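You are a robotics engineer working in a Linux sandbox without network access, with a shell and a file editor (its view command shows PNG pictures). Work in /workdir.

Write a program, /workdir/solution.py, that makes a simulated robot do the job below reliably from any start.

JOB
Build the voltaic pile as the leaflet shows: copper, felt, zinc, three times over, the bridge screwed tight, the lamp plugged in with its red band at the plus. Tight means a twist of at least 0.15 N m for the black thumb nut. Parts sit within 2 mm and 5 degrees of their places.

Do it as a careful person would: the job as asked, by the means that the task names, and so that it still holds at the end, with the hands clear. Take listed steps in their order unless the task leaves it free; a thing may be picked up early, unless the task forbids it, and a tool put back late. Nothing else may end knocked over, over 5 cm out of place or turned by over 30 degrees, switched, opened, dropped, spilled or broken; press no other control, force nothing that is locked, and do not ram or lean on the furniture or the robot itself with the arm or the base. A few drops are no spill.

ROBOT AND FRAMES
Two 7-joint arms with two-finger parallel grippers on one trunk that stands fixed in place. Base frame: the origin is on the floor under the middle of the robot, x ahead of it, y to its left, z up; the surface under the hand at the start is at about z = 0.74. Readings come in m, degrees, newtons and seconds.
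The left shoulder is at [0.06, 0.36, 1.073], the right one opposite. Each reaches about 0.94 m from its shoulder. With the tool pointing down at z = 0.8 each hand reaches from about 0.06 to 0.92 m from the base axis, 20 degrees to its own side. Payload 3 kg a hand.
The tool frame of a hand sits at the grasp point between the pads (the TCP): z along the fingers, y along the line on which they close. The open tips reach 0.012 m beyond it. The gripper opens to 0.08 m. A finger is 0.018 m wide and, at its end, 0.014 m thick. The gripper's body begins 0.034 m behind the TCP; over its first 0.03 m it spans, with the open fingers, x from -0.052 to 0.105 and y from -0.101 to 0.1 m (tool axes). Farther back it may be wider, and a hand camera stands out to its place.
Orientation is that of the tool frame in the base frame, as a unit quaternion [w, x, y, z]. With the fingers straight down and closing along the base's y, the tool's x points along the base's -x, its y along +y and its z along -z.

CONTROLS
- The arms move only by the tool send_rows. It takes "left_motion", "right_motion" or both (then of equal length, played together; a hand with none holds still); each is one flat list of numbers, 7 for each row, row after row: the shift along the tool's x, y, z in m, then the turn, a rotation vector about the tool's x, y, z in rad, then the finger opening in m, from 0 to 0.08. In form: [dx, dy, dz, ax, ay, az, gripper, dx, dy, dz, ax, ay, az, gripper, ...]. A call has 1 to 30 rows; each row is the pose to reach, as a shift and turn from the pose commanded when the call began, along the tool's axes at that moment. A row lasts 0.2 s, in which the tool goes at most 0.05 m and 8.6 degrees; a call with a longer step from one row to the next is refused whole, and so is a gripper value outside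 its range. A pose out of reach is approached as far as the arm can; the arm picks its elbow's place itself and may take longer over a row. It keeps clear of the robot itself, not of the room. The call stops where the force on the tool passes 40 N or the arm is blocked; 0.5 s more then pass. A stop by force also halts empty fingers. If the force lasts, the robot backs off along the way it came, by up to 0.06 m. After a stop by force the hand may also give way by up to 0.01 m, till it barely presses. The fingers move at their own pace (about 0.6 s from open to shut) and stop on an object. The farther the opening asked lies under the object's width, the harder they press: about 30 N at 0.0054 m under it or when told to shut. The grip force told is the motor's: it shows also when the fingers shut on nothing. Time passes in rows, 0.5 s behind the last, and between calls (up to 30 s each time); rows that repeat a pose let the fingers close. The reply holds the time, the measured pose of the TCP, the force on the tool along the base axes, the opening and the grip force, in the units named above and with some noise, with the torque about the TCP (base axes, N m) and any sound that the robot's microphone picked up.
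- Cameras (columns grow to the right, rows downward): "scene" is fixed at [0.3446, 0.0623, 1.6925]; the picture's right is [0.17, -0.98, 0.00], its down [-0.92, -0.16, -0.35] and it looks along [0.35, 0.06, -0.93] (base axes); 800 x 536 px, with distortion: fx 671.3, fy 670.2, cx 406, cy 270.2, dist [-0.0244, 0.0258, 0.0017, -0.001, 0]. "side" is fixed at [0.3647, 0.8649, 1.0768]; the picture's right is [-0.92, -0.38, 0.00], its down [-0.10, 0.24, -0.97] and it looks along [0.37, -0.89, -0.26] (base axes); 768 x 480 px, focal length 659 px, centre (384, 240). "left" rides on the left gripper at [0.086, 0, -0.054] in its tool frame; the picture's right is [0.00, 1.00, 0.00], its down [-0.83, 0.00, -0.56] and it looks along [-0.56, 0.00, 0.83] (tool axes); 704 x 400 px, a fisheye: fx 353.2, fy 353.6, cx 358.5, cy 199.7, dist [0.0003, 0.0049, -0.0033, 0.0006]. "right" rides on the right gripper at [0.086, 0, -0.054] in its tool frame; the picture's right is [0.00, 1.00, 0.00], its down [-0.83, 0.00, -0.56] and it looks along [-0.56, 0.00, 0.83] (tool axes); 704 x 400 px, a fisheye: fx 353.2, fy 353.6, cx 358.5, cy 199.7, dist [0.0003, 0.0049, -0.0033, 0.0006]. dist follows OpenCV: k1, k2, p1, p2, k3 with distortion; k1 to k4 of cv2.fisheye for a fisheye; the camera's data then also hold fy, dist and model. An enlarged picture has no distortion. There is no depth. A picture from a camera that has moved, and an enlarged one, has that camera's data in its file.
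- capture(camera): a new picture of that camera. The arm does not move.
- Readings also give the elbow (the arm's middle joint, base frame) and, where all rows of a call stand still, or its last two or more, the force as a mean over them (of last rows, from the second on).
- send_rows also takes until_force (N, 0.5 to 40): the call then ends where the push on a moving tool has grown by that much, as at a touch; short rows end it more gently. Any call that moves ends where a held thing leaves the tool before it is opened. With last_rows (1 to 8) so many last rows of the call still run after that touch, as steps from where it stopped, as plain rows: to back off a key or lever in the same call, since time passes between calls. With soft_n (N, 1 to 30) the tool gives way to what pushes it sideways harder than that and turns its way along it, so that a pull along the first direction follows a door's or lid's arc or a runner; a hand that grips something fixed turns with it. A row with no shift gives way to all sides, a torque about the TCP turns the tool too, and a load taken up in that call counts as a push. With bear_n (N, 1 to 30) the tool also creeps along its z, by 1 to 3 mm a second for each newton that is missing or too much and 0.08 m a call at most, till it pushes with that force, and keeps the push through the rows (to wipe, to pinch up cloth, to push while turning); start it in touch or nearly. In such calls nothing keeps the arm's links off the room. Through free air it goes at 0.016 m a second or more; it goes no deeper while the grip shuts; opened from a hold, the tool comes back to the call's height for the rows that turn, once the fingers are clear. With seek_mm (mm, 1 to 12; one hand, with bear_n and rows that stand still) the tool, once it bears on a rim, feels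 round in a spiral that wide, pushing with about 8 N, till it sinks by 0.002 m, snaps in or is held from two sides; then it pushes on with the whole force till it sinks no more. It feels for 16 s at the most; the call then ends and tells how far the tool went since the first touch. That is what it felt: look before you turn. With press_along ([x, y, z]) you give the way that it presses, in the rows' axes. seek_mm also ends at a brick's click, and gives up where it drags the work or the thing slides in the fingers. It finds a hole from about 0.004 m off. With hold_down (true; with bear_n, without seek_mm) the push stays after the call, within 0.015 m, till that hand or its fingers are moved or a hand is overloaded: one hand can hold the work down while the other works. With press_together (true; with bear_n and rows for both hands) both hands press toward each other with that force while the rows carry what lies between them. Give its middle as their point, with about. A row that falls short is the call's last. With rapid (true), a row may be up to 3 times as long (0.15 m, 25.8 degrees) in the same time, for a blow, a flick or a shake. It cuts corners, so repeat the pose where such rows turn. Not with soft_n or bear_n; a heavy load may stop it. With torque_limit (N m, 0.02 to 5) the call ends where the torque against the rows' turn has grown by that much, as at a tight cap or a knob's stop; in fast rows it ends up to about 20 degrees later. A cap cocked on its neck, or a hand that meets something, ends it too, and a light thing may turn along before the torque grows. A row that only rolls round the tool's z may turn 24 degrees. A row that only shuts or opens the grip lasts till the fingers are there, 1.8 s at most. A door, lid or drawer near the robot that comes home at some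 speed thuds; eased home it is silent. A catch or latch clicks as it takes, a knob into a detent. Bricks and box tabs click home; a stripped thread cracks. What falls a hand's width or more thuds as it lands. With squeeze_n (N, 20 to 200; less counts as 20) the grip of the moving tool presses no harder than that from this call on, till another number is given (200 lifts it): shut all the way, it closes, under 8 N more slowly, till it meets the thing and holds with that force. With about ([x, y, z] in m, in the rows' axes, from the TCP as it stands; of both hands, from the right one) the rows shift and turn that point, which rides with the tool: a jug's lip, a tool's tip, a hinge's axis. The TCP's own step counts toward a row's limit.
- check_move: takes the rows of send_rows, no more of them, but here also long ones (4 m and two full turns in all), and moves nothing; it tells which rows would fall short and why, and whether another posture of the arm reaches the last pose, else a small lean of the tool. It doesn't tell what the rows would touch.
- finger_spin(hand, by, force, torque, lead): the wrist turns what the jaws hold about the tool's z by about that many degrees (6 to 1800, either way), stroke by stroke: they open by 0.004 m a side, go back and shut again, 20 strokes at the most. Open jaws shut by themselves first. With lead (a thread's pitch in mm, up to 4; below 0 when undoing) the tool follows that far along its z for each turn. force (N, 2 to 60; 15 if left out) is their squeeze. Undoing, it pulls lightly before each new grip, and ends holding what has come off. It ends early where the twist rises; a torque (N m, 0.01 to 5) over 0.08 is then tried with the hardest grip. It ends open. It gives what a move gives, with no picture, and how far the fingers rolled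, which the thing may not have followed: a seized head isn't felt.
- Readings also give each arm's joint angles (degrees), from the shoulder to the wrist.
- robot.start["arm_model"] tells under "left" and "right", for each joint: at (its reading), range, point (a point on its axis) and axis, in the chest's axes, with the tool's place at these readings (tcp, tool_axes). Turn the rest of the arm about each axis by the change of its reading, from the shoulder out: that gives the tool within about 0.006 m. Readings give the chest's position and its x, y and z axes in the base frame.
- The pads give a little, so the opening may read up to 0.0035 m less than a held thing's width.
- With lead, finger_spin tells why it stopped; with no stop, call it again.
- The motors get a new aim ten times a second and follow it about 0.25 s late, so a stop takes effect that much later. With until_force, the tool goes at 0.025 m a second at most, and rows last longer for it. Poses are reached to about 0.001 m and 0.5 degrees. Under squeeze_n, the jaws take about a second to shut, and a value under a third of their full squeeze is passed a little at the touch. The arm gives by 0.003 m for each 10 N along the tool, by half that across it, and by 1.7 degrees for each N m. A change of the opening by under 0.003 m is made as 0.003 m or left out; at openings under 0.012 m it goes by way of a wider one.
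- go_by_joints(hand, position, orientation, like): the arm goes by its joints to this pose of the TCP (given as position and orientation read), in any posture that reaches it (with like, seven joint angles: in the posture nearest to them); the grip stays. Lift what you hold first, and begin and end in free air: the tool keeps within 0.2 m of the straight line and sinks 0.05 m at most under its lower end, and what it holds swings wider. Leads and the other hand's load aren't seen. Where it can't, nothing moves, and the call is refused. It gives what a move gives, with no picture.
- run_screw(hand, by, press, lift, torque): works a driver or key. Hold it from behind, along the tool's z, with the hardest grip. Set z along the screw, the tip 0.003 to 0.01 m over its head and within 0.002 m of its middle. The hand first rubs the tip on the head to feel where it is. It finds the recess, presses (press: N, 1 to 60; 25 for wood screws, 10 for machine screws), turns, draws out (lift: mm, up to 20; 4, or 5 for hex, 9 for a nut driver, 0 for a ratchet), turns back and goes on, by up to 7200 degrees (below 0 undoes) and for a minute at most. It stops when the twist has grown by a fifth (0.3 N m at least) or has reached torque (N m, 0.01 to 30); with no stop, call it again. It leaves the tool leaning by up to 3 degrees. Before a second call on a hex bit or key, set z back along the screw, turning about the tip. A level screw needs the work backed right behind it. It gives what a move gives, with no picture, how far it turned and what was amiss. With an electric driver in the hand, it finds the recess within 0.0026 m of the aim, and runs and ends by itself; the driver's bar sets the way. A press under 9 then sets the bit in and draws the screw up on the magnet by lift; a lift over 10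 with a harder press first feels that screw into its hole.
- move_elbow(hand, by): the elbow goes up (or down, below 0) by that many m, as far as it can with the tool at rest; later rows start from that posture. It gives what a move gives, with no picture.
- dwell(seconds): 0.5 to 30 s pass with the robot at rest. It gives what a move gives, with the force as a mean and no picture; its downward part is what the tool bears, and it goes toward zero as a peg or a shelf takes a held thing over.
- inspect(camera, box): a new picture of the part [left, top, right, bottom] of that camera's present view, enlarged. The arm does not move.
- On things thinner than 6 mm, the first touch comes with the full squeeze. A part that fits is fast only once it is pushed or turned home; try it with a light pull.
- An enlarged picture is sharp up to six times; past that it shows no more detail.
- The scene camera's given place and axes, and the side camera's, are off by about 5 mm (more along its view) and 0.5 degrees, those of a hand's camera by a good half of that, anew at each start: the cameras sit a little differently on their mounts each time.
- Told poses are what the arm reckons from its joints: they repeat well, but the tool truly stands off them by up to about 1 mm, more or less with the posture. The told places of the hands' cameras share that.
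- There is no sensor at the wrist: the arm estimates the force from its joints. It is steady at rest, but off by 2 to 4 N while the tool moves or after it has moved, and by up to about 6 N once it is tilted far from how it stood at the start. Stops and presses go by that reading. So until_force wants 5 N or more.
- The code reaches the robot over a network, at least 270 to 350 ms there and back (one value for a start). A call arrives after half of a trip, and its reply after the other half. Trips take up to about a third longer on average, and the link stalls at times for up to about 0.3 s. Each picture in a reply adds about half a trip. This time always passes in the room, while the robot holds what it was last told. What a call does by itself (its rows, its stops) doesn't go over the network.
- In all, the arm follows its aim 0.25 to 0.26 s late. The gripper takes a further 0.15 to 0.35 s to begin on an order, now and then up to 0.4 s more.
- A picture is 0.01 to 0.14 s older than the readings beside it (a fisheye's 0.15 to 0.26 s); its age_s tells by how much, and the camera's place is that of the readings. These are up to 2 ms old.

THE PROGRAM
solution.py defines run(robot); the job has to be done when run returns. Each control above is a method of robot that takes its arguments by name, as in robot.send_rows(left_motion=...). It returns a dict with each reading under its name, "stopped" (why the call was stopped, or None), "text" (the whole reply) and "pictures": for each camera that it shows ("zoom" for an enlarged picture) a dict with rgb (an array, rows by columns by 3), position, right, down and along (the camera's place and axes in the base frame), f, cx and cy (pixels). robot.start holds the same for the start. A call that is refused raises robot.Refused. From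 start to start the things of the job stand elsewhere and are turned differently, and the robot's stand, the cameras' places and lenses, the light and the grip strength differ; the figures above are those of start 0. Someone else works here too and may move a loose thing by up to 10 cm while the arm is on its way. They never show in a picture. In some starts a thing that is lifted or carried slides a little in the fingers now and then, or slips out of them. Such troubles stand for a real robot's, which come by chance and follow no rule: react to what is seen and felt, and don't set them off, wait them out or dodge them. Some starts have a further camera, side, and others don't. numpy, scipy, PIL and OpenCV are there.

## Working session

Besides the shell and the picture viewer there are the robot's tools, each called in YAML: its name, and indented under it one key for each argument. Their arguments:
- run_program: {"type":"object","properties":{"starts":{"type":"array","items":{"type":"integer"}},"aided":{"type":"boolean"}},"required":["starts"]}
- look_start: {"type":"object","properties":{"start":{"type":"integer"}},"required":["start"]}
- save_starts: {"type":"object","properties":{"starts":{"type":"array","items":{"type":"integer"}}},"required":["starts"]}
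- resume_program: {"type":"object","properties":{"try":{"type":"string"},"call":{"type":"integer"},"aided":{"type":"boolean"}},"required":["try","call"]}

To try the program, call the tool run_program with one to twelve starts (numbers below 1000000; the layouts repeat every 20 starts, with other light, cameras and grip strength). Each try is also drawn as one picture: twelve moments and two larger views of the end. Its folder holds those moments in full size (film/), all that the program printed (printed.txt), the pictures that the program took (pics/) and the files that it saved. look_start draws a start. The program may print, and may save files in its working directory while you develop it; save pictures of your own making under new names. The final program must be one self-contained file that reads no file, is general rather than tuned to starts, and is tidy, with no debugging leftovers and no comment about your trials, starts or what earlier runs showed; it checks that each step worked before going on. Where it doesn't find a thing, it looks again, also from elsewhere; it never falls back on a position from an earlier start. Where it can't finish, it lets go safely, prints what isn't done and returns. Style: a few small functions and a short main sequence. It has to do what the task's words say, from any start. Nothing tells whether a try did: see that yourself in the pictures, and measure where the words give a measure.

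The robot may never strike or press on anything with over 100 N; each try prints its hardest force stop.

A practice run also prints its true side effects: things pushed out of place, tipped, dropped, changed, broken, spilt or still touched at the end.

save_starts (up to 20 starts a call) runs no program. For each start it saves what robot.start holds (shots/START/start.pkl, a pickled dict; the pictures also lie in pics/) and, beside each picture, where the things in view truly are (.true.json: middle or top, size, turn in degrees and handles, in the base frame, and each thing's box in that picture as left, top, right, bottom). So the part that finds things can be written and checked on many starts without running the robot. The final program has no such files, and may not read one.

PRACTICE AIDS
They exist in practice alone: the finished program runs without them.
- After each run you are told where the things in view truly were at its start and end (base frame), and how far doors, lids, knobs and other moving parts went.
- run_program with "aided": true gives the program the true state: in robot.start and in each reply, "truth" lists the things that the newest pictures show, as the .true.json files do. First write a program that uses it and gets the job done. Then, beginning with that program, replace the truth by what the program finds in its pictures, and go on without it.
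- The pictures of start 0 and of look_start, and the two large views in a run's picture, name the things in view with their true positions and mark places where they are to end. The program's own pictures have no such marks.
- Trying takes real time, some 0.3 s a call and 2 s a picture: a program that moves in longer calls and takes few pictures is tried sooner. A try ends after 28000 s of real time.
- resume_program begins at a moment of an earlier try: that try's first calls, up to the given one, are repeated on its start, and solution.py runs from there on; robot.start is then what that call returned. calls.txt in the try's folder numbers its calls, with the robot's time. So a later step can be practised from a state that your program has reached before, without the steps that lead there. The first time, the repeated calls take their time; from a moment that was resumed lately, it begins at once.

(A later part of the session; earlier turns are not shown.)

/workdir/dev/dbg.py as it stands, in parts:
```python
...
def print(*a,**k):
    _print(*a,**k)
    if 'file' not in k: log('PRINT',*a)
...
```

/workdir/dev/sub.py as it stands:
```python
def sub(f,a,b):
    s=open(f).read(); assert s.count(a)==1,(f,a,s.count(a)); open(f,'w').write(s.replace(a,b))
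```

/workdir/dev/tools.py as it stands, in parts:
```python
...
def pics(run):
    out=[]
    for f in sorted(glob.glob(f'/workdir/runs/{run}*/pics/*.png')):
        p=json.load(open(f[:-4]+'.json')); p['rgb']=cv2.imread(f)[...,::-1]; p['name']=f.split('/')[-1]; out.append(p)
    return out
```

```bash
cd /workdir/dev; cat p5_bench.py
```

```text
# ---------------------------------------------------------------- what stands and lies where

@dataclass(eq=False)
class Part:
    kind: str
    pose: np.ndarray


def leaflet_steps():
    """The parts in the order in which they go on, each with its seat on the stand."""
    steps, height = [], PLATE_TOP
    for kind in ("copper", "felt", "zinc") * 3:
        steps.append(Part(kind, shift(POST_X, 0, height)))
        height += 2 * MODELS[kind].half[2]
    steps.append(Part("bridge", shift((POST_X + STUD_X) / 2, 0, height)))
    steps += [Part("nut", shift(x, 0, height + 4)) for x in (POST_X, STUD_X)]
    return steps + [Part("plug", shift(SOCKET_X))]


class Relief:
    """The heights of the things on the table. Behind them the leaflet leans back from x = wall."""
    CORNER, CELL = np.array([0.1, -0.9]), 2 * MM

    def __init__(self, things, wall):
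        heights = np.full((900, 550), TABLE, np.float32)
        for points in sorted(things, key=lambda points: points[:, 2].max()):
            cv2.fillConvexPoly(heights, cv2.convexHull(self.cells(points)), points[:, 2].max())
        slope = TABLE + 1.25 * (self.CORNER[0] + np.arange(550) * self.CELL - wall)
        heights = np.maximum(heights, slope.astype(np.float32))
        self.layers = [cv2.dilate(heights, cv2.getStructuringElement(cv2.MORPH_ELLIPSE, (n, n))) for n in (3, 7)]

    def cells(self, points):
        return np.clip((points[..., :2] - self.CORNER) / self.CELL + 0.5, 0, (549, 899)).astype(np.int32)

    def room(self, poses, points):
        """For each pose, the least height of the points over what is under them (mm): closely and widely taken."""
        points = carry(poses.astype(np.float32), points.astype(np.float32))
        col, row = np.moveaxis(self.cells(points), -1, 0)
        return [(points[..., 2] - layer[row, col]).min(-1) / MM for layer in self.layers]


class Bench:
    """The two arms, and all that they have seen."""

    def __init__(self, robot):
        self.arms = [Arm(robot, "left"), Arm(robot, "right")]
        self.todo, self.placed, self.loose, self.lost = leaflet_steps(), [], [], Counter()
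        self.stand, self.holder, self.boards, self.wall = None, None, [], 1.0
        self.failed, self.aim, self.last_seen = [], None, np.array([0.65, -0.4, TABLE])

    def use(self, arm):
        for other in self.arms:
            if other is not arm:
                other.park()
        return arm

    def get_ready(self):
        for arm in self.arms:
            self.use(arm).watch(np.array([0.47, 0.2 * arm.sign, TABLE]))
            arm.wood = arm.look().wood
            self.stand = keep_trying(lambda: calibrate(arm, self.find_stand(arm)), 3)
        self.search()
        self.note_boards()

    def find_stand(self, arm):
        for x, y, yaw in ((0.65, 0.08, 0), (0.6, -0.05, 30), (0.6, 0.2, -30), (0.5, 0.08, 0)):
            spot = np.array([x, y, TABLE])
            arm.watch(spot, 300, yaw)
            for T, _ in detect(arm.look(), MODELS["stand"], spot, 280):
                T = levelled(T)
                T, share = best_fit(arm.look_at(MODELS["stand"], T), MODELS["stand"], T, np.array([3, 3, 3, 1, 1, 2]), enough=0.5)
                if share > 0.35:
                    return levelled(T)
        raise Mishap("the stand isn't to be seen")

    def check_stand(self, arm):
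        """Measures the stand anew, and looks for it if it is gone. Gives the motion from its old pose to the new."""
        model, old = MODELS["stand"], self.stand
        T, share = best_fit(arm.look_at(model, old), model, old, np.array([2, 2, 0.2, 0.05, 0.05, 1]), enough=0.35)
        self.stand = T if share > 0.3 else self.find_stand(arm)
        self.stand[2, 3] = old[2, 3]
        return self.stand @ inv(old)

    def check_holder(self, arm):
        model, old = MODELS["holder"], self.holder
        T, share = best_fit(arm.look(old[:3, 3], 45), model, old, np.array([5, 5, 0.5, 0.05, 0.05, 3]))
        if share < 0.5:
            raise Mishap("the plug's holder isn't to be seen")
        self.holder = T
        return T @ inv(old)

    def free_spot(self, arm):
        """A pose of the hand, upright, over bare table."""
        relief, spots = self.relief(), [np.array([x, y * arm.sign, TABLE]) for x in (0.47, 0.41) for y in (0.2, 0.1, 0.3)]
        spot = max(spots, key=lambda spot: relief.room(pose(spot), np.vstack([drum(r) for r in range(0, 110, 10)]))[1])
        return hand_pose(spot, arm.bearing(spot))

    def missing(self):
        known = [part.kind for part in self.loose] + [arm.load for arm in self.arms]
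        return Counter(step.kind for step in self.todo) - Counter(known)

    def search(self):
        """Looks the table over, beginning where something was last seen, till all parts are accounted for."""
        inner = [np.array([x, y, TABLE]) for x in (0.54, 0.73) for y in (-0.32, -0.14, 0.04, 0.22, 0.4)]
        outer = [np.array([x, y, TABLE]) for x in (0.37, 0.63, 0.8) for y in (-0.38, -0.22, -0.05, 0.13, 0.31, 0.5)]
        for spots, yaw in (([self.last_seen] * bool(self.boards), 0), (inner, 0), (outer, 40)):
            for spot in sorted(spots, key=lambda spot: np.linalg.norm((spot - self.last_seen) * [1, 2, 0])):
                if not self.missing() - self.lost:
                    return
                self.scan(spot, yaw)
        self.lost = self.missing()

    def scan(self, spot, yaw):
        """Renews what is known of the loose parts round a spot."""
        arm = self.use(self.arms[int(spot[1] < 0.1)])
        arm.watch(spot, yaw=yaw * -arm.sign)
        view, found = arm.look(spot, 150), []
        for kind in {step.kind for step in self.todo}:
            model = MODELS[kind]
            for T, quality in detect(view, model, spot, 150):
                known = [part for part in self.loose if part.kind == kind and gap(part.pose, T)[0] < 6]
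                if known or self.on_post(T):
                    found += known
                    continue
                close = arm.look_at(model, T)
                T, share = fit_lying(close, model, T)
                if share * paint_match(close, model, T)[1] > 0.45:
                    found.append(Part(kind, T))
        self.loose = [part for part in self.loose if part not in found and apart(part.pose, pose(spot)) > 90
                      and not any(MODELS[part.kind].overlap(part.pose, new.pose) for new in found)] + found

    def on_post(self, T):
        return any(apart(T, self.stand @ shift(x)) < 15 for x in (POST_X, STUD_X))

    def note_boards(self):
        """The boards, their pegs and the plug's holder are where the parts first lie on them."""
        for part in self.loose:
            foot = pose([*part.pose[:2, 3], TABLE])
            if part.kind == "bridge":
                foot = foot @ turn("z", (heading(part.pose) + 90) % 180 - 90)
                self.holder = foot @ shift(-119, -4.5, HOLDER_TOP) @ turn("z", 90)
                self.boards += [carry(foot @ shift(-50, 15), block(111, 91, BOARD_TOP)), carry(self.holder, block(15, 22))]
                self.boards += [carry(foot @ shift(x), block(3.5, 17, 23)) for x in (-26.5, 21.5)]
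            elif part.kind in ("copper", "felt", "zinc"):
                self.boards += [carry(foot, block(38, 38, BOARD_TOP)), carry(foot, drum(11, 21))]
        self.wall = max([points[:, 0].max() + 0.012 for points in self.boards] + [self.stand[0, 3] + 0.11])

    def relief(self, without=None):
        things = [carry(self.stand, block(110, 60)), carry(self.stand @ shift(STUD_X), drum(8, 46.5))]
        things += [carry(self.stand @ shift(x), drum(4, POST_TOP)) for x in (POST_X, STUD_X)]
        things += [carry(self.stand @ step.pose, solid) for step in self.placed for solid in solids(step.kind)]
        things += [carry(part.pose, solid) for part in self.loose if part is not without for solid in solids(part.kind)]
        return Relief(things + self.boards, self.wall)


def keep_trying(action, times):
    for _ in range(times - 1):
        try:
            return action()
        except Mishap as mishap:
            print(f"Trying again: {mishap}.")
    return action()


# ---------------------------------------------------------------- choosing hands and grips

def grips(kind):
    """The ways to hold a part: poses of the tool in the part's frame, and how little each one is liked."""
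    model = MODELS[kind]
    if kind == "plug":
        ways = product((0,), range(0, 360, 90), range(0, 360, 10), (5.5, 3, 0.5))
    else:
        offsets = (0, -5, 5, -38, 38) if kind == "bridge" else (0,)
        ways = product(offsets, (0,), (0, -10, 10, -20, 20), (3.5,) if kind == "nut" else (4, model.half[2] - 1))
    poses, dislikes = [], []
    for offset, yaw, lean, bite in ways:     # the fingertips go bite mm past the part's middle
        poses.append(shift(*model.middle + offset * X) @ turn("z", yaw) @ turn("y", 180 + lean) @ shift(z=bite - 12))
        dislikes.append(0.2 * abs(bite - 3.5) + abs(offset) / 20 + (yaw % 180 > 0))
    return np.array(poses), np.array(dislikes)


def jaws_for(kind, grip):
    """The opening that clears the part."""
    model = MODELS[kind]
    across = abs(grip[..., :3, 1]) if model.symmetry > 1 else Y
    return 2 * across @ model.half + 8


class Route:
    """The ways to get a part to its seat. It may be put down and taken anew on the bare table in front,
    to change hands or the grip, and the plug also upright in its holder."""

    def __init__(self, bench, step, source=None):
        self.bench, self.kind, self.relief = bench, step.kind, bench.relief(source)
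        model = MODELS[step.kind]
        self.turns = np.array([turn("z", a) for a in range(0, 360, max(model.symmetry, 15))])
        seat = step.pose if step.kind in ("nut", "plug") else shift(step.pose[0, 3] / MM, 0, POST_TOP - 9.5)
        stops = [("seat", bench.stand @ seat)]
        if step.kind == "plug" and bench.holder is not None:
            stops += [("holder", bench.holder @ shift(z=3) @ turn("z", a)) for a in (0, 180)]
        for y in (-0.18, 0.03, 0.24):
            spots = [pose((x, y, TABLE)) for x in (0.47, 0.41)]
            free = [T for T in spots if self.relief.room(T, np.vstack([drum(r) for r in range(0, 70, 10)]))[1] > -1]
            stops += [("table", T @ turn("z", a) @ rest)
                      for T, a, rest in product(free[:1], range(0, model.symmetry, 30), model.rests)]
        self.names, self.stops = np.array([name for name, _ in stops]), np.array([T for _, T in stops])
        self.grips, dislikes = grips(step.kind)
        costs = np.array([self.stop_costs(arm, self.grips).min(1) for arm in bench.arms])     # arm, stop, grip
        self.to_go = np.where(self.names == "seat", 0, np.inf)
        for _ in range(4):
            self.in_hand = (costs + self.to_go[:, None]).min(1) + dislikes
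            self.to_go = np.minimum(self.to_go, 6 + (costs + self.in_hand[:, None]).min((0, 2)))

    def costs(self, arm, places, grips):
        """How awkward it is to hold the part at each place, in each of its like turns, with each grip."""
        hands = places[:, None, None] @ self.turns[:, None] @ grips
        costs = arm.strain(hands)
        jaws = np.broadcast_to(jaws_for(self.kind, grips).round(), costs.shape)
        for opening in np.unique(jaws):
            open_to = np.isfinite(costs) & (jaws == opening)
            close, wide = self.relief.room(hands[open_to], hand_shape(opening))
            costs[open_to] += np.where(close > 0.4, 2 * ramp(wide, 0.4, -2) + 0.5 * ramp(wide, 4, 0), np.inf)
        for side, T in self.bench.failed:
            near = (np.linalg.norm(hands[..., :3, 3] - T[:3, 3], axis=-1) < 0.02) & (angle(hands[..., :3, 0], T[:3, 0]) < 25)
            costs += 3 * near * (side == arm.side)
        return costs

    def stop_costs(self, arm, grips):
        costs = self.costs(arm, self.stops, grips)
        tilt = angle(grips[:, :3, 2], -Z)
        centred = np.linalg.norm(grips[:, :2, 3], axis=1) < 2 * MM
        costs[0] += np.where((tilt < 4) & centred if self.kind == "nut" else tilt < 32, 0, np.inf)
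        return costs

    def best_pick(self, part):
        """The cost, the arm and the grip for taking the part from where it lies."""
        costs = np.array([self.costs(arm, part.pose[None], self.grips)[0] for arm in self.bench.arms])
        costs += self.in_hand[:, None]
        arm, copy, grip = np.unravel_index(costs.argmin(), costs.shape)
        return costs.min(), self.bench.arms[arm], self.turns[copy] @ self.grips[grip]

    def best_stop(self, arm):
        """Where the part in the hand should go next: the stop's name and the part's pose there."""
        costs = self.stop_costs(arm, inv(arm.held)[None])[..., 0] + self.to_go[:, None]
        stop, copy = np.unravel_index(costs.argmin(), costs.shape)
        return (self.names[stop], self.stops[stop] @ self.turns[copy]) if np.isfinite(costs.min()) else (None, None)
```

```bash
cd /workdir/dev; cat p6_job.py; cat dbg.py; cat mk.sh; cat ev5.py
```

```text
# ---------------------------------------------------------------- taking and putting down

def pick_up(bench, step):
    """Takes a part for this step, with the hand and the grip that serve best."""
    bench.search()
    routes = {part: Route(bench, step, part) for part in bench.loose if part.kind == step.kind}
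    if not routes:
        bench.lost.clear()
        raise Mishap(f"no {step.kind} is to be seen")
    part = min(routes, key=lambda part: routes[part].best_pick(part)[0])
    model, route = MODELS[part.kind], routes[part]
    bench.loose.remove(part)
    bench.last_seen = part.pose[:3, 3]
    for _ in range(4):
        cost, arm, grip = route.best_pick(part)
        if np.isinf(cost):
            raise Mishap(f"no hand can take the {part.kind} where it lies")
        bench.aim = arm.side, part.pose @ grip
        bench.use(arm).travel(shift(z=60) @ part.pose @ grip, jaws_for(part.kind, grip))
        expected, view = part.pose, arm.look_at(model, part.pose)
        part.pose, share = fit_lying(view, model, expected)
        if share < 0.45 or paint_match(view, model, part.pose)[1] < 0.5:
            raise Mishap(f"the {part.kind} is no longer where it was")
        if (gap(expected, part.pose) < (4, 6)).all():
            break
    close_on(arm, part, grip)
    return arm


def close_on(arm, part, grip):
    hand, width = part.pose @ grip, arm.jaws - 8
    arm.move(shift(z=25) @ hand, 20, until_force=15)
    if not arm.move(hand, 5, until_force=8) and gap(arm.pose, hand)[0] > 2:
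        arm.rise(30)
        raise Mishap(f"the hand met something on its way to the {part.kind}")
    arm.grip(0)
    if part.kind == "felt" and arm.opening > 30:
        arm.grip(FELT_GRIP)
    if not -4.5 < arm.opening - width < 2 or arm.squeeze < 1:
        arm.grip(width + 8)
        raise Mishap(f"the fingers didn't close well on the {part.kind}")
    arm.load, arm.held = part.kind, inv(arm.pose) @ part.pose
    if MODELS[part.kind].symmetry == 1:
        arm.held = arm.held @ turn("z", heading(arm.held))
    arm.held[1, 3] -= MODELS[part.kind].centre(arm.held)[1]
    arm.rise(20, 5)


def check_load(arm):
    """Measures how the part sits between the fingers. Tells whether it was seen."""
    model = MODELS[arm.load].squashed(arm.opening + 0.3) if arm.load == "felt" else MODELS[arm.load]
    expected, axes = arm.pose @ arm.held, arm.pose[:3, :3]
    view = arm.look_at(model, expected)
    T, share = best_fit(view, model, expected, np.array([3, 0.7, 3, 0.5, 8, 0.5]), axes)
    if gap(expected, T)[1] < 4:
        T, share = fit(view, model, pose(T[:3, 3], expected[:3, :3]), (1, 0.7, 1, 0.05, 0.05, 0.05), axes=axes)
    if share > 0.4:
        arm.held = inv(arm.pose) @ T
    return share > 0.4


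def hover(bench, arm, step):
    """Brings the part over its next stop and measures both. Gives the stop's name and the part's pose there."""
    for _ in range(4):
        name, place = Route(bench, step).best_stop(arm)
        if name is None:
            break
        above = shift(z=entry(name, arm.load) + 38)
        arm.travel(above @ place @ inv(arm.held))
        if not check_load(arm):
            break
        if name == "seat":
            place = bench.check_stand(arm) @ place
        elif name == "holder":
            place = bench.check_holder(arm) @ place
        if (gap(arm.pose, above @ place @ inv(arm.held)) < (6 if name == "table" or arm.load != "nut" else 3, 4)).all():
            return name, place
    return None, None


def entry(name, kind):
    """How far over its pose at a stop a part first meets the post or the holes, in mm."""
    return 0 if name == "table" else PIN if kind == "plug" else 8.5 if kind == "nut" else 9.5


def approach(arm, hand, height):
    """Goes down in two stages, so that the arm settles just over the entry."""
    for more in (15, 3):
        if not arm.move(shift(z=height + more) @ hand, 8, until_force=12):
            arm.rise(20)
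            raise Mishap(f"the {arm.load} met something too soon")


def thread(arm, hand, at_least):
    """Lowers the part to the hand's pose. If it sticks more than at_least mm short, feels for the way in."""
    def short():
        return (arm.pose[2, 3] - hand[2, 3]) / MM

    arm.move(hand, 3, until_force=10)
    for _ in range(2):
        if short() > at_least and arm.load != "felt":
            arm.press(6, 3, seek_mm=2)
    if short() > at_least:
        arm.rise(25, 5)
        raise Mishap(f"the {arm.load} caught on the way in")


def lay_down(bench, arm, place=None):
    """Puts the part on the table, at the given pose or else on any free spot."""
    hand = place @ inv(arm.held) if place is not None else bench.free_spot(arm)
    clearance = (arm.underside(hand) - TABLE) / MM
    arm.travel(shift(z=12 - clearance) @ hand)
    arm.rise(-14, 2, until_force=6)
    part = Part(arm.load, levelled(arm.pose @ arm.held, 30))
    arm.let_go()
    bench.loose.append(part)


def stand_in_holder(bench, arm, place):
    hand = place @ inv(arm.held)
    approach(arm, hand, PIN - 3)
    thread(arm, hand, 4)
    arm.let_go()
    bench.loose.append(Part("plug", shift(z=-3) @ place))


# ---------------------------------------------------------------- building

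def slip_on(bench, arm, step, hand):
    """Threads a disc or the bridge on, and takes it as far down as the hand can go."""
    approach(arm, hand, 9.5)
    depths = np.arange(0, POST_TOP - 9.5 - step.pose[2, 3] / MM, 0.5)
    room = bench.relief().room(np.array([shift(z=-depth) @ hand for depth in depths]), hand_shape(arm.opening + 6))[0]
    depth = depths[room > 2.5].max(initial=0)
    thread(arm, shift(z=-depth) @ hand, depth + 1)
    arm.let_go()


def screw_on(bench, arm, step, hand):
    approach(arm, hand, 8.5)
    if arm.move(shift(z=3) @ hand, 1.5, until_force=6):
        print("The nut went on without a touch.")
    arm.load, stops = None, 0
    for _ in range(8):
        arm.note(arm.robot.finger_spin(hand=arm.side, by=1800, force=15, torque=TWIST, lead=1.25))
        stops = stops + 1 if re.search("twist|too hard", arm.reply["stopped"] or "") else 0
        if stops == 2:
            break
    arm.jaws = arm.opening
    if stops < 2:
        raise Mishap("the nut didn't come tight")


def plug_in(bench, arm, step, hand):
    approach(arm, hand, PIN)
    thread(arm, hand, PIN - 2)
    for force in (28, 35):
        arm.press(force, 10)
        if "snap" in arm.reply.get("heard", "") or arm.pose[2, 3] - hand[2, 3] < MM:
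            break
    arm.let_go()


def is_seated(bench, arm, step):
    """Looks whether the part sits on the stand as it should."""
    model, seat = MODELS[step.kind], bench.stand @ step.pose
    for again in range(2):
        if again:
            arm.watch(seat[:3, 3], 170, 30 * -arm.sign, 0)
            seat = bench.check_stand(arm) @ seat
        else:
            arm.rise((seat[2, 3] - arm.pose[2, 3]) / MM + 65 + 20 * (step.kind == "plug"))
        view = arm.look_at(model, seat)
        T, share = fit(view, model, seat, (0.7, 0.7, 3, 1, 1, 2), (4, 2.5, 1.5, 1, 0.6))
        if share > 0.35 and apart(T, seat) < 3 and -4 < difference(seat, T)[2] < 2.5 and paint_match(view, model, T)[1] > 0.4:
            return True
    return False


def install(bench, step):
    """Takes one part, by way of as many stops as it needs, to its seat on the stand."""
    arm = next((arm for arm in bench.arms if arm.load), None) or pick_up(bench, step)
    name, place = hover(bench, arm, step)
    if name == "holder":
        stand_in_holder(bench, arm, place)
    elif name != "seat":
        lay_down(bench, arm, place)
    else:
        bench.aim = arm.side, place @ inv(arm.held)
        {"nut": screw_on, "plug": plug_in}.get(step.kind, slip_on)(bench, arm, step, place @ inv(arm.held))
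        if not is_seated(bench, arm, step):
            print(f"UNSEATED {step.kind}")
        bench.placed.append(bench.todo.pop(0))


def draw_nearer(bench):
    """Slides the stand a little toward the robot by its stud, if its sockets are out of easy reach."""
    sockets = (bench.stand @ shift(SOCKET_X, 0, 20))[:3, 3]
    if min(arm.strain(hand_pose(sockets, arm.bearing(sockets))) for arm in bench.arms) < 3.2:
        return
    arm = bench.use(min(bench.arms, key=lambda arm: np.linalg.norm(bench.holder[:3, 3] - arm.shoulder)))
    yaw = min(heading(bench.stand) + np.array([-360, -180, 0, 180, 360]), key=lambda a: abs(a - arm.bearing(sockets) + 45 * arm.sign))
    arm.travel(hand_pose((bench.stand @ shift(STUD_X, 0, 110))[:3, 3], yaw), 32)
    bench.check_stand(arm)
    hand = hand_pose((bench.stand @ shift(STUD_X, 0, 33))[:3, 3], yaw)
    if arm.move(hand, 8, until_force=8):
        arm.grip(0)
        way = shift(*unit((arm.shoulder - sockets) * [1, 1, 0]) * 38)
        arm.move(way @ arm.pose, 4, until_force=25)
        bench.stand = way @ bench.stand
        arm.grip(32)
    arm.rise(75)
    bench.check_stand(arm)


def build(bench):
    """Works through the steps; after a mishap the step is taken up again from how things then lie."""
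    while bench.todo:
        step, bench.failed = bench.todo[0], []
        for _ in range(8):
            try:
                install(bench, step)
            except Mishap as mishap:
                print(f"Step {len(bench.placed) + 1}: {mishap}.")
                bench.failed += [bench.aim] if bench.aim else []
            if step in bench.placed:
                break
        else:
            raise Mishap(f"the {step.kind} wouldn't go on")


def clear_hands(bench):
    for arm in sorted(bench.arms, key=lambda arm: -arm.pose[0, 3]):
        if arm.load:
            lay_down(bench, arm)
        arm.park()


def run(robot):
    bench = Bench(robot)
    try:
        bench.get_ready()
        draw_nearer(bench)
        build(bench)
    except (Mishap, robot.Refused) as mishap:
        print(f"Giving up: {mishap}.")
    clear_hands(bench)
    print("Not done: " + ", ".join(step.kind for step in bench.todo) + "." if bench.todo else "The pile is built.")


# ==== debug harness
import sys,functools,time as _t
np.set_printoptions(suppress=True,precision=2,linewidth=250)
_log=[None]; _n=[0]; _clock=[0,0]
def log(*a):
    if _log[0] is None: _log[0]=open('log.txt','w')
    print(f'[{_clock[1]} {_clock[0]:.0f}s]',*a,file=_log[0],flush=True)
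def show(T): return f"{(T[:3,3]*1e3).round(1)} y{heading(T):.1f} t{angle(T[:3,2],Z):.1f}"
def _name(m): return next((k for k,v in MODELS.items() if v.half==m.half and v.seed==m.seed),'?')
def _overlay(view,model,T,tag):
    im=np.clip(view.image,0,255).astype(np.uint8).copy()
    p,o,vis=edge_points(view,model.edges,T)
    for u in view.project(p)[vis]:
        if abs(u).max()<5000: cv2.circle(im,(int(round(u[0]*16)),int(round(u[1]*16))),16,(0,255,0),-1,cv2.LINE_AA,4)
    cv2.imwrite(f'o{_clock[1]:03d}_{tag}.jpg',im[...,::-1])
def _wrapfit(f):
    def g(view,model,start,*a,**k):
        T,q=f(view,model,start,*a,**k); who=sys._getframe(1).f_code.co_name
        if who not in('detect','best_fit','calibrate','fit_lying'):
            pm=paint_match(view,model,T)[1] if model.paint is not None else 0
            log('  fit',who,_name(model),show(T),f'q{q:.2f} p{pm:.2f} d',difference(start,T).round(1)); _overlay(view,model,T,f'{who}_{_name(model)}_{q:.2f}')
        return T,q
    return g
fit,best_fit,fit_lying=map(_wrapfit,(fit,best_fit,fit_lying))
_print=print
def print(*a,**k):
    _print(*a,**k)
    if 'file' not in k: log('PRINT',*a)
class _Spy:
    def __init__(s,r): s.r=r; s.start=r.start; s.Refused=r.Refused
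    def __getattr__(s,name):
        def call(**k):
            out=getattr(s.r,name)(**k); _clock[1]+=1; _clock[0]=out.get('clock',_clock[0])
            side=k.get('hand') or ('left' if 'left_motion' in k else 'right' if 'right_motion' in k else None)
            if side:
                f=sys._getframe(1); names=[]
                while f and len(names)<6:
                    if f.f_code.co_name not in('send','move','<genexpr>','reach','rise','<lambda>'): names.append(f.f_code.co_name)
                    f=f.f_back
                log(side[0].upper(),'<'.join(names[:2]),np.round(np.array(out[side+'_position'])*1e3,1),'F',out[side+'_ft_force'],'o',round(out[side+'_opening']*1e3,1),out[side+'_grasp_force'],{a:b for a,b in k.items() if 'motion' not in a and a not in('hand','press_along')} or '',(out['stopped'] or '')[:110],out.get('heard',''),out.get('fingers rolled',''),'E%.0f'%(out[side+'_elbow'][1]*1e3))
            return out
        return call
_run=run
def run(robot):
    t0=_t.process_time(); _run(_Spy(robot)); log('cpu',_t.process_time()-t0)
_bp=Route.best_pick; _bs=Route.best_stop
def _bs2(s,arm):
    n,T=_bs(s,arm); log('STOP',s.kind,n,T is not None and show(T@inv(arm.held))); return n,T
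Route.best_stop=_bs2
_inst=install
def install(b,step):
    log('==== step',len(b.placed)+1,step.kind); return _inst(b,step)
#!/bin/bash
cd /workdir/dev; cat p[1-9]_*.py > prog.py
if [ -n "$1" ]; then cat prog.py "$@" > ../solution.py; fi
cd ..; python3 -B -c "import solution" && python3 -m pyflakes solution.py 2>/dev/null | head; echo built
# offline detection on the pictures of whole runs (survey and pick views)
import sys,time,collections,os,re
from tools import *
import prog as P
from prog import np
np.set_printoptions(suppress=True,precision=2,linewidth=200)
KN={'copper':'copper disc','felt':'felt disc','zinc':'zinc disc','bridge':'brass bridge','nut':'black thumb nut','plug':'lamp plug'}
class Fake:
    def __init__(s,ps,wood,sign): s.ps=iter(ps); s.fix=np.eye(4); s.base=np.eye(4); s.sign=sign; s.wood=wood; s.reply=None
    def watch(s,*a): pass
    def note(s,*a): pass
    def look(s,*a): return P.View(next(s.ps),s.base,s.fix,s.wood)
def load(d):
    L=open(d+'/log.txt').read()
    ps={int(p['name'].split('_')[0]):p for p in pics(d.split('/')[-1]+'/'[:0]) if not p['name'].startswith('000')} if 0 else {}
    for f in sorted(glob.glob(d+'/pics/*.png')):
        n=int(f.split('/')[-1].split('_')[0])
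        if n: ps[n]=f
    def get(n):
        p=json.load(open(ps[n][:-4]+'.json')); p['rgb']=cv2.imread(ps[n])[...,::-1]; return p
    f=d+'/cal2.pkl'
    if os.path.exists(f): c=pickle.load(open(f,'rb'))
    else:
        c={}
        for (n,xyz,yaw),side in zip(re.findall(r'\[(\d+) \d+s\]\s+fit find_stand stand \[(.*?)\] y(\S+)',L),('left','right')):
            wood=P.View(get(min(k for k in ps if side in ps[k].split('/')[-1]))).wood
            a=Fake([get(k) for k in sorted(ps) if k>int(n)][:5] if 0 else [get(k) for k in [k for k in sorted(ps) if k>int(n)][:5]],wood,1)
            P.calibrate(a,P.pose(np.array(xyz.split(),float)/1e3)@P.turn('z',float(yaw))); c[side]=(a.base,a.fix,wood)
        pickle.dump(c,open(f,'wb'))
    mv=[(int(n),'left' if s=='L' else 'right') for n,s in re.findall(r'\[(\d+) \d+s\] ([LR]) ',L)]
    def view(n): return P.View(get(n),*c[[s for k,s in mv if k<n][-1]])
    return L,ps,view
if __name__=='__main__':
  kinds=sys.argv[2:] or KN; good=collections.defaultdict(list);bad=collections.defaultdict(list);tm=collections.Counter()
  for d in sorted(sum([glob.glob(f'../runs/{r}*') for r in sys.argv[1].split(',')],[])):
    i=int(d.split('start')[1]); TT=truth(i); L,ps,view=load(d); done=set()
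    for n,who,k,xyz in re.findall(r'\[(\d+) \d+s\]\s+fit (scan|pick_up) (\w+) \[(.*?)\]',L):
        n=int(n); c0=np.array(xyz.split(),float)/1e3
        if k not in kinds or n>400: continue
        tr=[t for t in TT if t['name']==KN[k]]; t=min(tr,key=lambda t:np.hypot(*(t['centre']-c0)[:2])); near=np.hypot(*(t['centre']-c0)[:2])<.04
        if who=='pick_up' and not near: continue
        v=view(n); t0=time.time(); D=P.detect(v,P.MODELS[k],c0,40); tm[k]+=time.time()-t0
        if not D:
            if near: print('MISS',i,n,who,k)
            continue
        T,q=D[0]; e=(P.MODELS[k].centre(T)-t['centre'])*1e3
        if near and np.linalg.norm(e[:2])<5 and abs(e[2])<2.5: good[k,who].append(q)
        elif near: print('OFF',i,n,who,k,'q%.2f'%q,e,'tilt%.0f'%P.angle(abs(T[2,:3]).max()*P.X+np.sqrt(1-min(1,abs(T[2,:3]).max()**2))*P.Y,P.X))
        else: bad[k,who].append(round(q,2))
  for k in sorted(good): print(k,len(good[k]),np.percentile(good[k],[0,5,20,50,100]),'t',round(tm[k[0]],1),'bad',np.array(sorted(bad[k])[::-1][:5]))
```

```bash
cd /workdir; ls runs; ls runs/029_start2/pics | head -40; grep -n "fit" runs/029_start2/log.txt | head -30; head -40 runs/029_start2/calls.txt; ls runs/*/cal2.pkl; cat dev/tools.py
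```

```text
002_start0
003_start0
004_start0
005_start0
008_start0
009_start0
010_start0
011_start0
012_start0
013_start0
014_start0
015_start0
016_start0
017_start0
018_start0
019_start0
020_start0
021_start0
022_start0
023_start12
023_start7
023_start9
024_start12
024_start17
024_start7
024_start9
025_start0
026_start0
027_start0
027_start3
028_start0
029_start1
029_start12
029_start2
029_start4
029_start7
029_start9
030_start1
000_left.json
000_left.png
000_right.json
000_right.png
000_scene.json
000_scene.png
000_side.json
000_side.png
004_left.json
004_left.png
006_left.json
006_left.png
007_zoom.json
007_zoom.png
010_zoom.json
010_zoom.png
012_zoom.json
012_zoom.png
016_zoom.json
016_zoom.png
019_zoom.json
019_zoom.png
021_zoom.json
021_zoom.png
025_right.json
025_right.png
028_right.json
028_right.png
029_zoom.json
029_zoom.png
031_zoom.json
031_zoom.png
034_zoom.json
034_zoom.png
036_zoom.json
036_zoom.png
039_zoom.json
039_zoom.png
041_zoom.json
041_zoom.png
4:[6 8s]   fit find_stand stand [669.1  -8.3 762.8] y-105.3 t0.2 q0.97 p0.90 d [ 0.4  0.3 -0.2  0.1 -0.2  0.1]
14:[23 41s]   fit find_stand stand [668.1  -9.2 761.5] y-105.5 t0.3 q0.98 p0.88 d [-0.2  0.5  0.4  0.2 -0.2  0. ]
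21:[36 66s]   fit scan copper [ 685.3 -218.9  751.7] y-6.3 t0.0 q0.74 p0.99 d [ 0.1 -0.9  2.2 -1.8 -0.5 -0. ]
22:[37 66s]   fit scan felt [ 757.5 -221.3  756.5] y4.1 t0.0 q0.96 p0.99 d [-0.2 -0.4  1.   0.   0.3  0. ]
23:[38 66s]   fit scan zinc [ 610.6 -216.7  748. ] y-2.0 t0.0 q0.56 p0.96 d [-1.7  2.1 -4.2 -1.8  0.  -0. ]
24:[39 66s]   fit scan bridge [ 735.6 -288.7  753.8] y-0.2 t0.0 q0.68 p1.00 d [ 0.1 -0.   0.8  1.8  3.3  0.6]
25:[40 66s]   fit scan nut [ 747.6 -341.8  760. ] y-4.0 t0.0 q0.59 p0.82 d [-2.1  1.2  0.3  4.7  9.5 -0.1]
26:[41 66s]   fit scan nut [ 688.1 -350.2  752.5] y4.4 t0.0 q0.67 p0.82 d [ 0.1  0.2 -8.6  5.5 -4.3 -0.4]
28:[44 73s]   fit scan plug [ 525.6 -283.7  750.4] y156.5 t90.0 q0.95 p0.97 d [ 0.1 -0.1  0.1 -1.  -0.2  0.3]
29:[45 73s]   fit scan plug [ 539.8 -277.2  757.7] y-19.2 t96.3 q0.55 p0.96 d [  0.1   0.2 -11.1   7.4  -3.6  -0.3]
30:[46 73s]   fit scan zinc [ 614.9 -220.3  753.4] y-4.4 t0.0 q0.64 p1.00 d [-0.6 -0.6  1.5 -1.2  1.1 -0. ]
32:[49 79s]   fit scan plug [704.6 -62.5 792.6] y167.1 t120.4 q0.44 p0.92 d [  2.8   9.6   6.5 -22.7   6.9   0.2]
33:[50 79s]   fit scan plug [706.3 -57.8 775.4] y-31.2 t84.2 q0.42 p0.85 d [ 1.   2.9 10.3 -0.4  0.4  1.1]
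34:[51 79s]   fit scan zinc [ 612.7 -220.1  762.7] y-4.2 t11.0 q0.00 p0.42 d [0. 0. 0. 0. 0. 0.]
37:[56 92s]   fit scan felt [764.7 173.5 756.5] y-9.9 t0.0 q0.98 p0.98 d [-0.   0.1  0.1  0.1 -0.3  0. ]
38:[57 92s]   fit scan zinc [693.1 178.2 755.4] y3.5 t0.0 q0.92 p0.99 d [-0.9 -3.3  4.1 -2.4  0.4 -0. ]
40:[60 99s]   fit scan nut [629.8  26.9 732.7] y15.0 t19.8 q0.28 p0.98 d [ 0.  -0.6 -0.7 -2.1  1.   0. ]
44:[65 109s]   fit scan copper [766.7 248.3 756.5] y2.1 t0.0 q0.99 p1.00 d [ 0.2  0.1 -0.2  1.   0.1 -0. ]
45:[66 109s]   fit scan copper [618.  178.7 752.1] y-17.2 t0.0 q0.69 p0.97 d [ 0.3  0.3  0.8  1.9 -3.3 -0.1]
46:[67 109s]   fit scan felt [622.1 255.9 757.1] y0.0 t10.7 q0.98 p0.71 d [-0.2  0.1  3.8  3.1 10.1  0. ]
47:[68 109s]   fit scan zinc [695.1 252.3 752.4] y-17.0 t0.0 q0.96 p1.00 d [ 0.   0.2 -0.5 -0.7  0.1  0. ]
51:[71 117s]   fit pick_up copper [767.  248.  756.5] y2.1 t0.0 q0.99 p0.99 d [ 0.3 -0.3 -0.1  0.   0.   0. ]
59:[78 133s]   fit check_load copper [685.   48.5 856.2] y-75.4 t0.4 q0.96 p0.98 d [-0.1 -0.6 -0.6 -0.5  0.3 -0. ]
60:[78 133s]   fit check_load copper [684.9  48.8 856.4] y-75.4 t0.1 q0.92 p0.98 d [-0.1  0.4  0.3 -0.   0.   0. ]
61:[79 133s]   fit check_stand stand [667.8 -12.  760. ] y-105.2 t0.0 q0.63 p0.79 d [-0.5 -1.2 -0.  -0.  -0.   0.3]
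67:[85 148s]   fit is_seated copper [684.9  45.2 762.9] y-105.2 t2.0 q0.65 p0.90 d [ 0.8 -2.6 -1.6  2.   0.5  0. ]
73:[90 159s]   fit pick_up felt [ 757.4 -220.7  756.4] y4.1 t0.0 q0.98 p0.99 d [-0.2  0.6 -0.  -0.   0.   0. ]
82:[98 179s]   fit check_load felt [684.3  48.5 856.5] y74.6 t0.4 q0.95 p0.96 d [ 0.1  1.1 -0.3  0.3  0.1  0. ]
83:[98 179s]   fit check_load felt [684.2  48.3 856.7] y74.6 t0.1 q0.93 p0.96 d [-0.  -0.2  0.1  0.   0.   0. ]
84:[99 179s]   fit check_stand stand [667.9 -10.4 760. ] y-105.5 t0.0 q0.98 p0.61 d [ 0.1  1.5  0.   0.  -0.  -0.3]
1 2.4 s send_rows
2 5.2 s send_rows
3 5.5 s capture
4 8.3 s send_rows
5 8.7 s capture
6 9.4 s inspect
7 12.4 s send_rows
8 12.8 s inspect
9 16.2 s send_rows
10 16.5 s inspect
11 18.1 s move_elbow
12 21.7 s send_rows
13 22.1 s inspect
14 25.3 s send_rows
15 25.6 s inspect
16 29.1 s send_rows
17 29.4 s inspect
18 34.4 s send_rows
19 37.3 s send_rows
20 37.6 s capture
21 40.9 s send_rows
22 41.2 s capture
23 41.9 s inspect
24 44.6 s send_rows
25 44.9 s inspect
26 48.3 s send_rows
27 48.7 s inspect
28 52.5 s send_rows
29 52.9 s inspect
30 56.3 s send_rows
31 56.6 s inspect
32 60.3 s send_rows
33 60.6 s inspect
34 65.8 s send_rows
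35 66.2 s inspect
36 66.7 s inspect
37 67.3 s inspect
38 67.9 s inspect
39 68.8 s inspect
40 69.4 s inspect
runs/027_start3/cal2.pkl
import cv2,numpy as np,pickle,glob,sys
def sheet(ims,cols,out='v/a.png',w=None):
    if w: ims=[cv2.resize(i,(w,int(i.shape[0]*w/i.shape[1])),interpolation=cv2.INTER_AREA if w<i.shape[1] else cv2.INTER_CUBIC) for i in ims]
    H=max(i.shape[0] for i in ims);W=max(i.shape[1] for i in ims)
    ims=[cv2.copyMakeBorder(np.ascontiguousarray(i),0,H-i.shape[0],0,W-i.shape[1],cv2.BORDER_CONSTANT) for i in ims]
    while len(ims)%cols: ims.append(ims[0]*0)
    cv2.imwrite('/workdir/'+out,np.vstack([np.hstack(ims[i:i+cols]) for i in range(0,len(ims),cols)])[...,::-1])
def load(run):
    return pickle.load(open(glob.glob(f'/workdir/runs/{run}*/**/log.pkl',recursive=True)[0],'rb'))
from lib0 import project,rz,ry,Rot
def ortho(pic,O,R,xr,yr,res):
    xs=np.arange(xr[0],xr[1]+1e-9,res);ys=np.arange(yr[1],yr[0]-1e-9,-res)
    X,Y=np.meshgrid(xs,ys);P=np.array(O)+np.stack([X,Y,0*X],-1).reshape(-1,3)@R.T
    u=project(pic,P).reshape(*X.shape,2).astype('f4')
    return cv2.remap(pic['rgb'],u[...,0],u[...,1],cv2.INTER_CUBIC)
def grid(im,xr,yr,res,step=.01):
    im=im.copy()
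    for x in np.arange(np.ceil(xr[0]/step-1e-6)*step,xr[1],step):
        c=int(round((x-xr[0])/res)); im[::4,c]=(0,255,255); cv2.putText(im,'%d'%round(x*1e3),(c+1,10),0,.35,(0,255,0))
    for y in np.arange(np.ceil(yr[0]/step-1e-6)*step,yr[1],step):
        r=min(int(round((yr[1]-y)/res)),len(im)-1); im[r,::4]=(0,255,255); cv2.putText(im,'%d'%round(y*1e3),(0,r-1),0,.35,(0,255,0))
    return im
import json
def truth(i):
    T={}
    for f in glob.glob(f'/workdir/shots/{i%20}/pics/*.true.json')+glob.glob(f'/workdir/shots/{i%20+20}/pics/*.true.json'):
        for t in json.load(open(f))['things']: T[(t['name'],tuple(t['centre']))]=t
    out=[]
    for t in T.values():
        if not any(o['name']==t['name'] and np.hypot(*np.subtract(o['centre'],t['centre'])[:2])<.01 for o in out): out.append(t)
    return out
def overlay(view,items,text=''):
    import prog as P
    im=np.clip(view.image,0,255).astype(np.uint8).copy()
    for model,T in items:
        p,o,vis=P.edge_points(view,model.edges,T)
        for u in view.project(p)[vis]:
            if abs(u).max()<5000: cv2.circle(im,(int(round(u[0]*16)),int(round(u[1]*16))),10,(0,255,0),-1,cv2.LINE_AA,4)
    return im
def crop(im,u,r,text=''):
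    im=cv2.resize(cv2.getRectSubPix(im,(2*r,2*r),tuple(map(float,u))),(300,300),interpolation=cv2.INTER_CUBIC); cv2.putText(im,text,(3,15),0,.5,(255,255,0),1); return im
def runsheet(run,pat='',cols=3,w=450,sl=slice(None)):
    f=[x for x in sorted(glob.glob(f'/workdir/runs/{run}*/o[0-9]*.jpg')) if pat in x.split('/')[-1]][sl]
    ims=[cv2.imread(x)[...,::-1].copy() for x in f]
    for i,x in zip(ims,f): cv2.putText(i,x.split('/')[-1][:-4],(5,22),0,.8,(255,255,0),2)
    sheet(ims,cols,w=w)
if __name__=='__main__':
    a=sys.argv[1:]+['']*5
    runsheet(a[0],a[1],int(a[2] or 3),int(a[3] or 450),eval('slice('+(a[4] or 'None')+')'))
def pics(run):
    out=[]
    for f in sorted(glob.glob(f'/workdir/runs/{run}*/pics/*.png')):
        p=json.load(open(f[:-4]+'.json')); p['rgb']=cv2.imread(f)[...,::-1]; p['name']=f.split('/')[-1]; out.append(p)
    return out
```

```bash
cd /workdir/dev; rm -f ../runs/*/cal2.pkl; python3 - <<'E'
from sub import sub
sub('ev5.py','''    ps={int(p['name'].split('_')[0]):p for p in pics(d.split('/')[-1]+'/'[:0]) if not p['name'].startswith('000')} if 0 else {}
    for f in sorted(glob.glob(d+'/pics/*.png')):
        n=int(f.split('/')[-1].split('_')[0])
        if n: ps[n]=f
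''','''    fs=sorted([f for f in glob.glob(d+'/pics/*.png') if not f.split('/')[-1].startswith('000')],key=lambda f:int(f.split('/')[-1].split('_')[0]))
    cs=[int(l.split()[0]) for l in open(d+'/calls.txt') if l.split()[-1] in('capture','inspect')]
    if len(fs)!=len(cs): print('COUNT',d,len(fs),len(cs))
    ps=dict(zip(cs,fs))
''')
E
export OMP_NUM_THREADS=1; ./mk.sh >/dev/null 2>&1; time python3 ev5.py 027,029 2>&1 | tail -50
```

```text
OFF 0 43 scan bridge q0.78 [ 2.7   0.52 -9.  ] tilt0
MISS 0 44 scan plug
OFF 0 67 scan zinc q0.78 [ 0.38 -0.8  -5.25] tilt2
OFF 3 44 scan copper q0.82 [ 0.19  1.05 -5.51] tilt2
OFF 3 58 scan zinc q0.77 [-0.07  0.56 -5.49] tilt2
MISS 1 44 scan nut
OFF 1 46 scan bridge q0.81 [-0.05 -0.57 -8.99] tilt0
OFF 1 53 scan zinc q0.71 [ 2.93  0.96 -6.02] tilt1
OFF 1 70 scan zinc q0.46 [-3.03  3.62 -8.99] tilt0
OFF 1 82 scan zinc q0.68 [1.19 0.24 2.94] tilt0
OFF 1 83 scan copper q0.85 [ 0.14 -0.44 -4.27] tilt0
MISS 12 44 scan plug
OFF 12 46 scan zinc q0.80 [-0.    1.38 -4.53] tilt2
OFF 12 59 scan zinc q0.74 [ 0.89  0.25 -5.09] tilt2
OFF 12 61 scan copper q0.82 [-0.71  0.22 -4.76] tilt2
OFF 2 39 scan bridge q0.69 [ 0.14  2.22 -9.01] tilt0
MISS 2 51 scan zinc
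OFF 2 68 scan zinc q0.83 [ 0.11  0.36 -4.81] tilt1
MISS 4 46 scan copper
MISS 4 66 scan plug
MISS 4 67 scan plug
OFF 4 75 scan copper q0.91 [-0.39 -1.53  2.92] tilt0
OFF 4 80 scan zinc q0.68 [-2.95  0.35 -5.36] tilt18
OFF 4 87 scan copper q0.80 [ 0.36 -0.27 -5.86] tilt2
OFF 4 269 scan bridge q0.77 [-1.22  1.07 -8.99] tilt0
MISS 4 323 pick_up nut
OFF 7 36 scan bridge q0.77 [ 2.06 -0.17 -7.47] tilt4
MISS 7 41 scan plug
OFF 7 59 scan zinc q0.81 [ 1.1   0.77 -5.47] tilt2
OFF 9 62 scan copper q0.84 [-1.35  1.61 -4.84] tilt4
OFF 9 66 scan zinc q0.76 [-0.09  1.61 -4.92] tilt2
('bridge', 'pick_up') 11 [0.77 0.78 0.8  0.87 0.94] t 5.0 bad []
('bridge', 'scan') 9 [0.73 0.75 0.81 0.87 0.93] t 5.0 bad [0.86]
('copper', 'pick_up') 33 [0.84 0.86 0.87 0.91 0.98] t 6.3 bad []
('copper', 'scan') 21 [0.49 0.71 0.75 0.86 0.98] t 6.3 bad []
('felt', 'pick_up') 34 [0.91 0.92 0.92 0.94 0.98] t 7.1 bad []
('felt', 'scan') 35 [0.66 0.84 0.92 0.93 1.  ] t 7.1 bad []
('nut', 'pick_up') 22 [0.64 0.67 0.69 0.71 0.76] t 5.9 bad []
('nut', 'scan') 28 [0.6  0.65 0.67 0.71 0.84] t 5.9 bad [0.66 0.32 0.3  0.26]
('plug', 'pick_up') 12 [0.35 0.56 0.76 0.83 0.92] t 83.9 bad []
('plug', 'scan') 20 [0.51 0.56 0.76 0.84 0.92] t 83.9 bad [0.28 0.28 0.26 0.25]
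('zinc', 'pick_up') 34 [0.79 0.83 0.84 0.87 0.9 ] t 7.1 bad []
('zinc', 'scan') 17 [0.65 0.73 0.77 0.82 0.86] t 7.1 bad [0.28 0.28]
real	2m18.988s
user	2m17.712s
sys	0m0.666s
```

```bash
cd /workdir/dev; cat show.py; python3 show.py 4 350 027_start0:44 029_start12:44 029_start7:41 029_start4:66,67,46,323 029_start2:51; grep -h "^\[44 " ../runs/027_start0/log.txt ../runs/029_start12/log.txt; grep "fit.*plug" ../runs/029_start4/log.txt | head -20
```

```text
import sys,glob,cv2
from tools import sheet
ims=[]
for a in sys.argv[3:]:
    run,pats=a.split(':')
    for pat in pats.split(','):
        for x in sorted(glob.glob(f'/workdir/runs/{run}/o{pat}*.jpg') or glob.glob(f'/workdir/runs/{run}/{pat}')):
            i=cv2.imread(x)[...,::-1].copy(); cv2.putText(i,run[4:]+' '+x.split('/')[-1][:-4],(5,22),0,.7,(255,255,0),2); ims.append(i)
sheet(ims,int(sys.argv[1]),w=int(sys.argv[2]))
[44 73s]   fit scan plug [ 604.8 -178.4  749.3] y-82.0 t116.5 q0.28 p0.35 d [ 11.1  -4.2   1.2 -27.4  -1.1  34.2]
[44 76s]   fit scan plug [ 659.9 -197.1  783.2] y172.7 t88.2 q0.59 p0.82 d [ 0.4  0.2  1.6 -1.2  0.7  0.8]
[53 86s]   fit scan plug [497.8 -78.1 744.9] y61.8 t101.6 q0.71 p0.98 d [-0.6  2.2 -6.1  3.6  0.6 -0.3]
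[54 86s]   fit scan plug [ 508.1 -104.8  777.3] y-52.7 t92.9 q0.61 p0.93 d [ 1.6 -1.7  6.6 -0.5 -3.9 -0.4]
[60 94s]   fit scan plug [796.9  91.4 745.5] y-22.2 t74.5 q0.32 p0.86 d [  1.9   3.5 -10.   17.6 -11.8   2.1]
[66 100s]   fit scan plug [504.6 -78.1 784.8] y-141.1 t89.5 q0.51 p0.57 d [-2.8 -5.2  6.  -1.7 -8.3 -4.5]
[67 100s]   fit scan plug [506.  -95.5 775.8] y150.5 t90.0 q0.46 p0.58 d [ 0.3  2.8  9.9 -1.3 -2.7  1.1]
[351 1008s]   fit pick_up plug [ 507.5 -100.9  767.6] y-57.5 t94.7 q0.51 p0.88 d [-0.5  3.9 -9.7  0.8 -2.5  0.1]
[353 1011s]   fit pick_up plug [ 508.1 -103.   806.5] y-50.9 t90.0 q0.30 p0.53 d [ 0.5 -2.1 38.9 -5.2  8.5 -1.7]
[359 1021s]   fit scan plug [498.6 -81.9 750.5] y61.0 t90.0 q0.92 p1.00 d [-0.3 -0.6 -0.2 -4.   2.7 -0.1]
[360 1021s]   fit scan plug [501.8 -96.7 770.3] y-118.6 t119.8 q0.50 p0.88 d [ -1.4   0.3 -11.1 -16.7 -30.   -0.2]
[365 1034s]   fit pick_up plug [500.2 -81.2 750.3] y60.8 t90.0 q0.88 p0.95 d [ 1.6  0.7 -0.1  0.   0.  -0.2]
[373 1054s]   fit check_load plug [ 399.9 -180.1  787.8] y179.6 t91.2 q0.86 p0.93 d [ 1.1 -0.4 -0.8  0.1  1.1 -0.5]
[373 1054s]   fit check_load plug [ 399.9 -180.1  787.6] y-179.9 t90.1 q0.76 p0.93 d [-0.   0.  -0.2  0.   0.  -0. ]
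[381 1073s]   fit pick_up plug [ 397.5 -180.2  750.4] y180.0 t90.0 q0.83 p0.98 d [-1.9 -0.3  0.7  0.   0.  -0.1]
[397 1106s]   fit check_load plug [ 565.4 -103.3  821.2] y-90.4 t0.4 q0.86 p0.90 d [-1.8  0.3  0.8 -0.5  0.1  0.1]
[397 1106s]   fit check_load plug [ 565.4 -103.3  821.1] y-90.6 t0.1 q0.84 p0.91 d [-0.  0. -0. -0.  0.  0.]
[400 1109s]   fit check_load plug [562.3 -96.8 820.4] y-90.4 t0.4 q0.86 p0.90 d [ 0.6  0.1 -0.3 -0.5  0.   0.1]
[400 1109s]   fit check_load plug [562.3 -96.8 820.3] y-90.6 t0.1 q0.84 p0.91 d [ 0.   0.1 -0.  -0.   0.   0. ]
```

View /workdir/v/a.png

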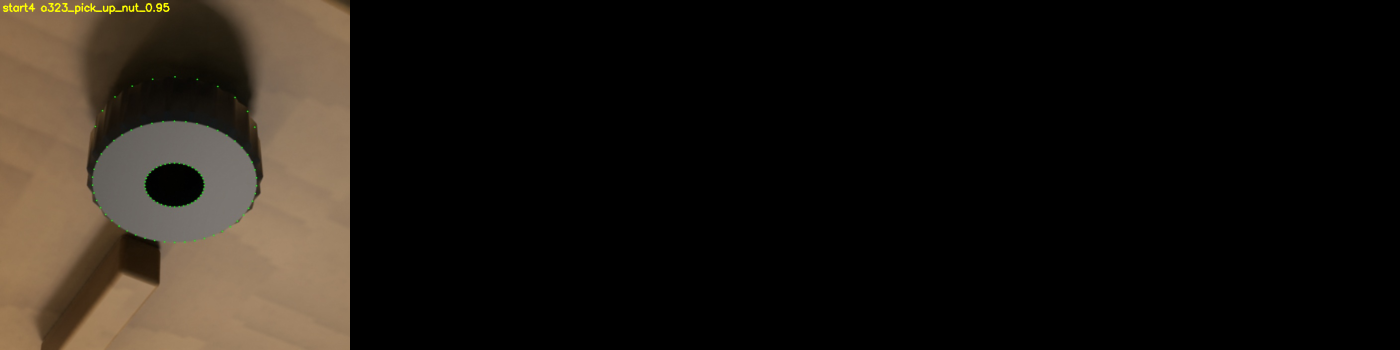

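```bash
cd /workdir/dev; python3 show.py 4 330 027_start0:044 029_start12:044 029_start7:041 029_start4:066,067,046 029_start2:051 029_start1:044
```

```text
(no output)
```

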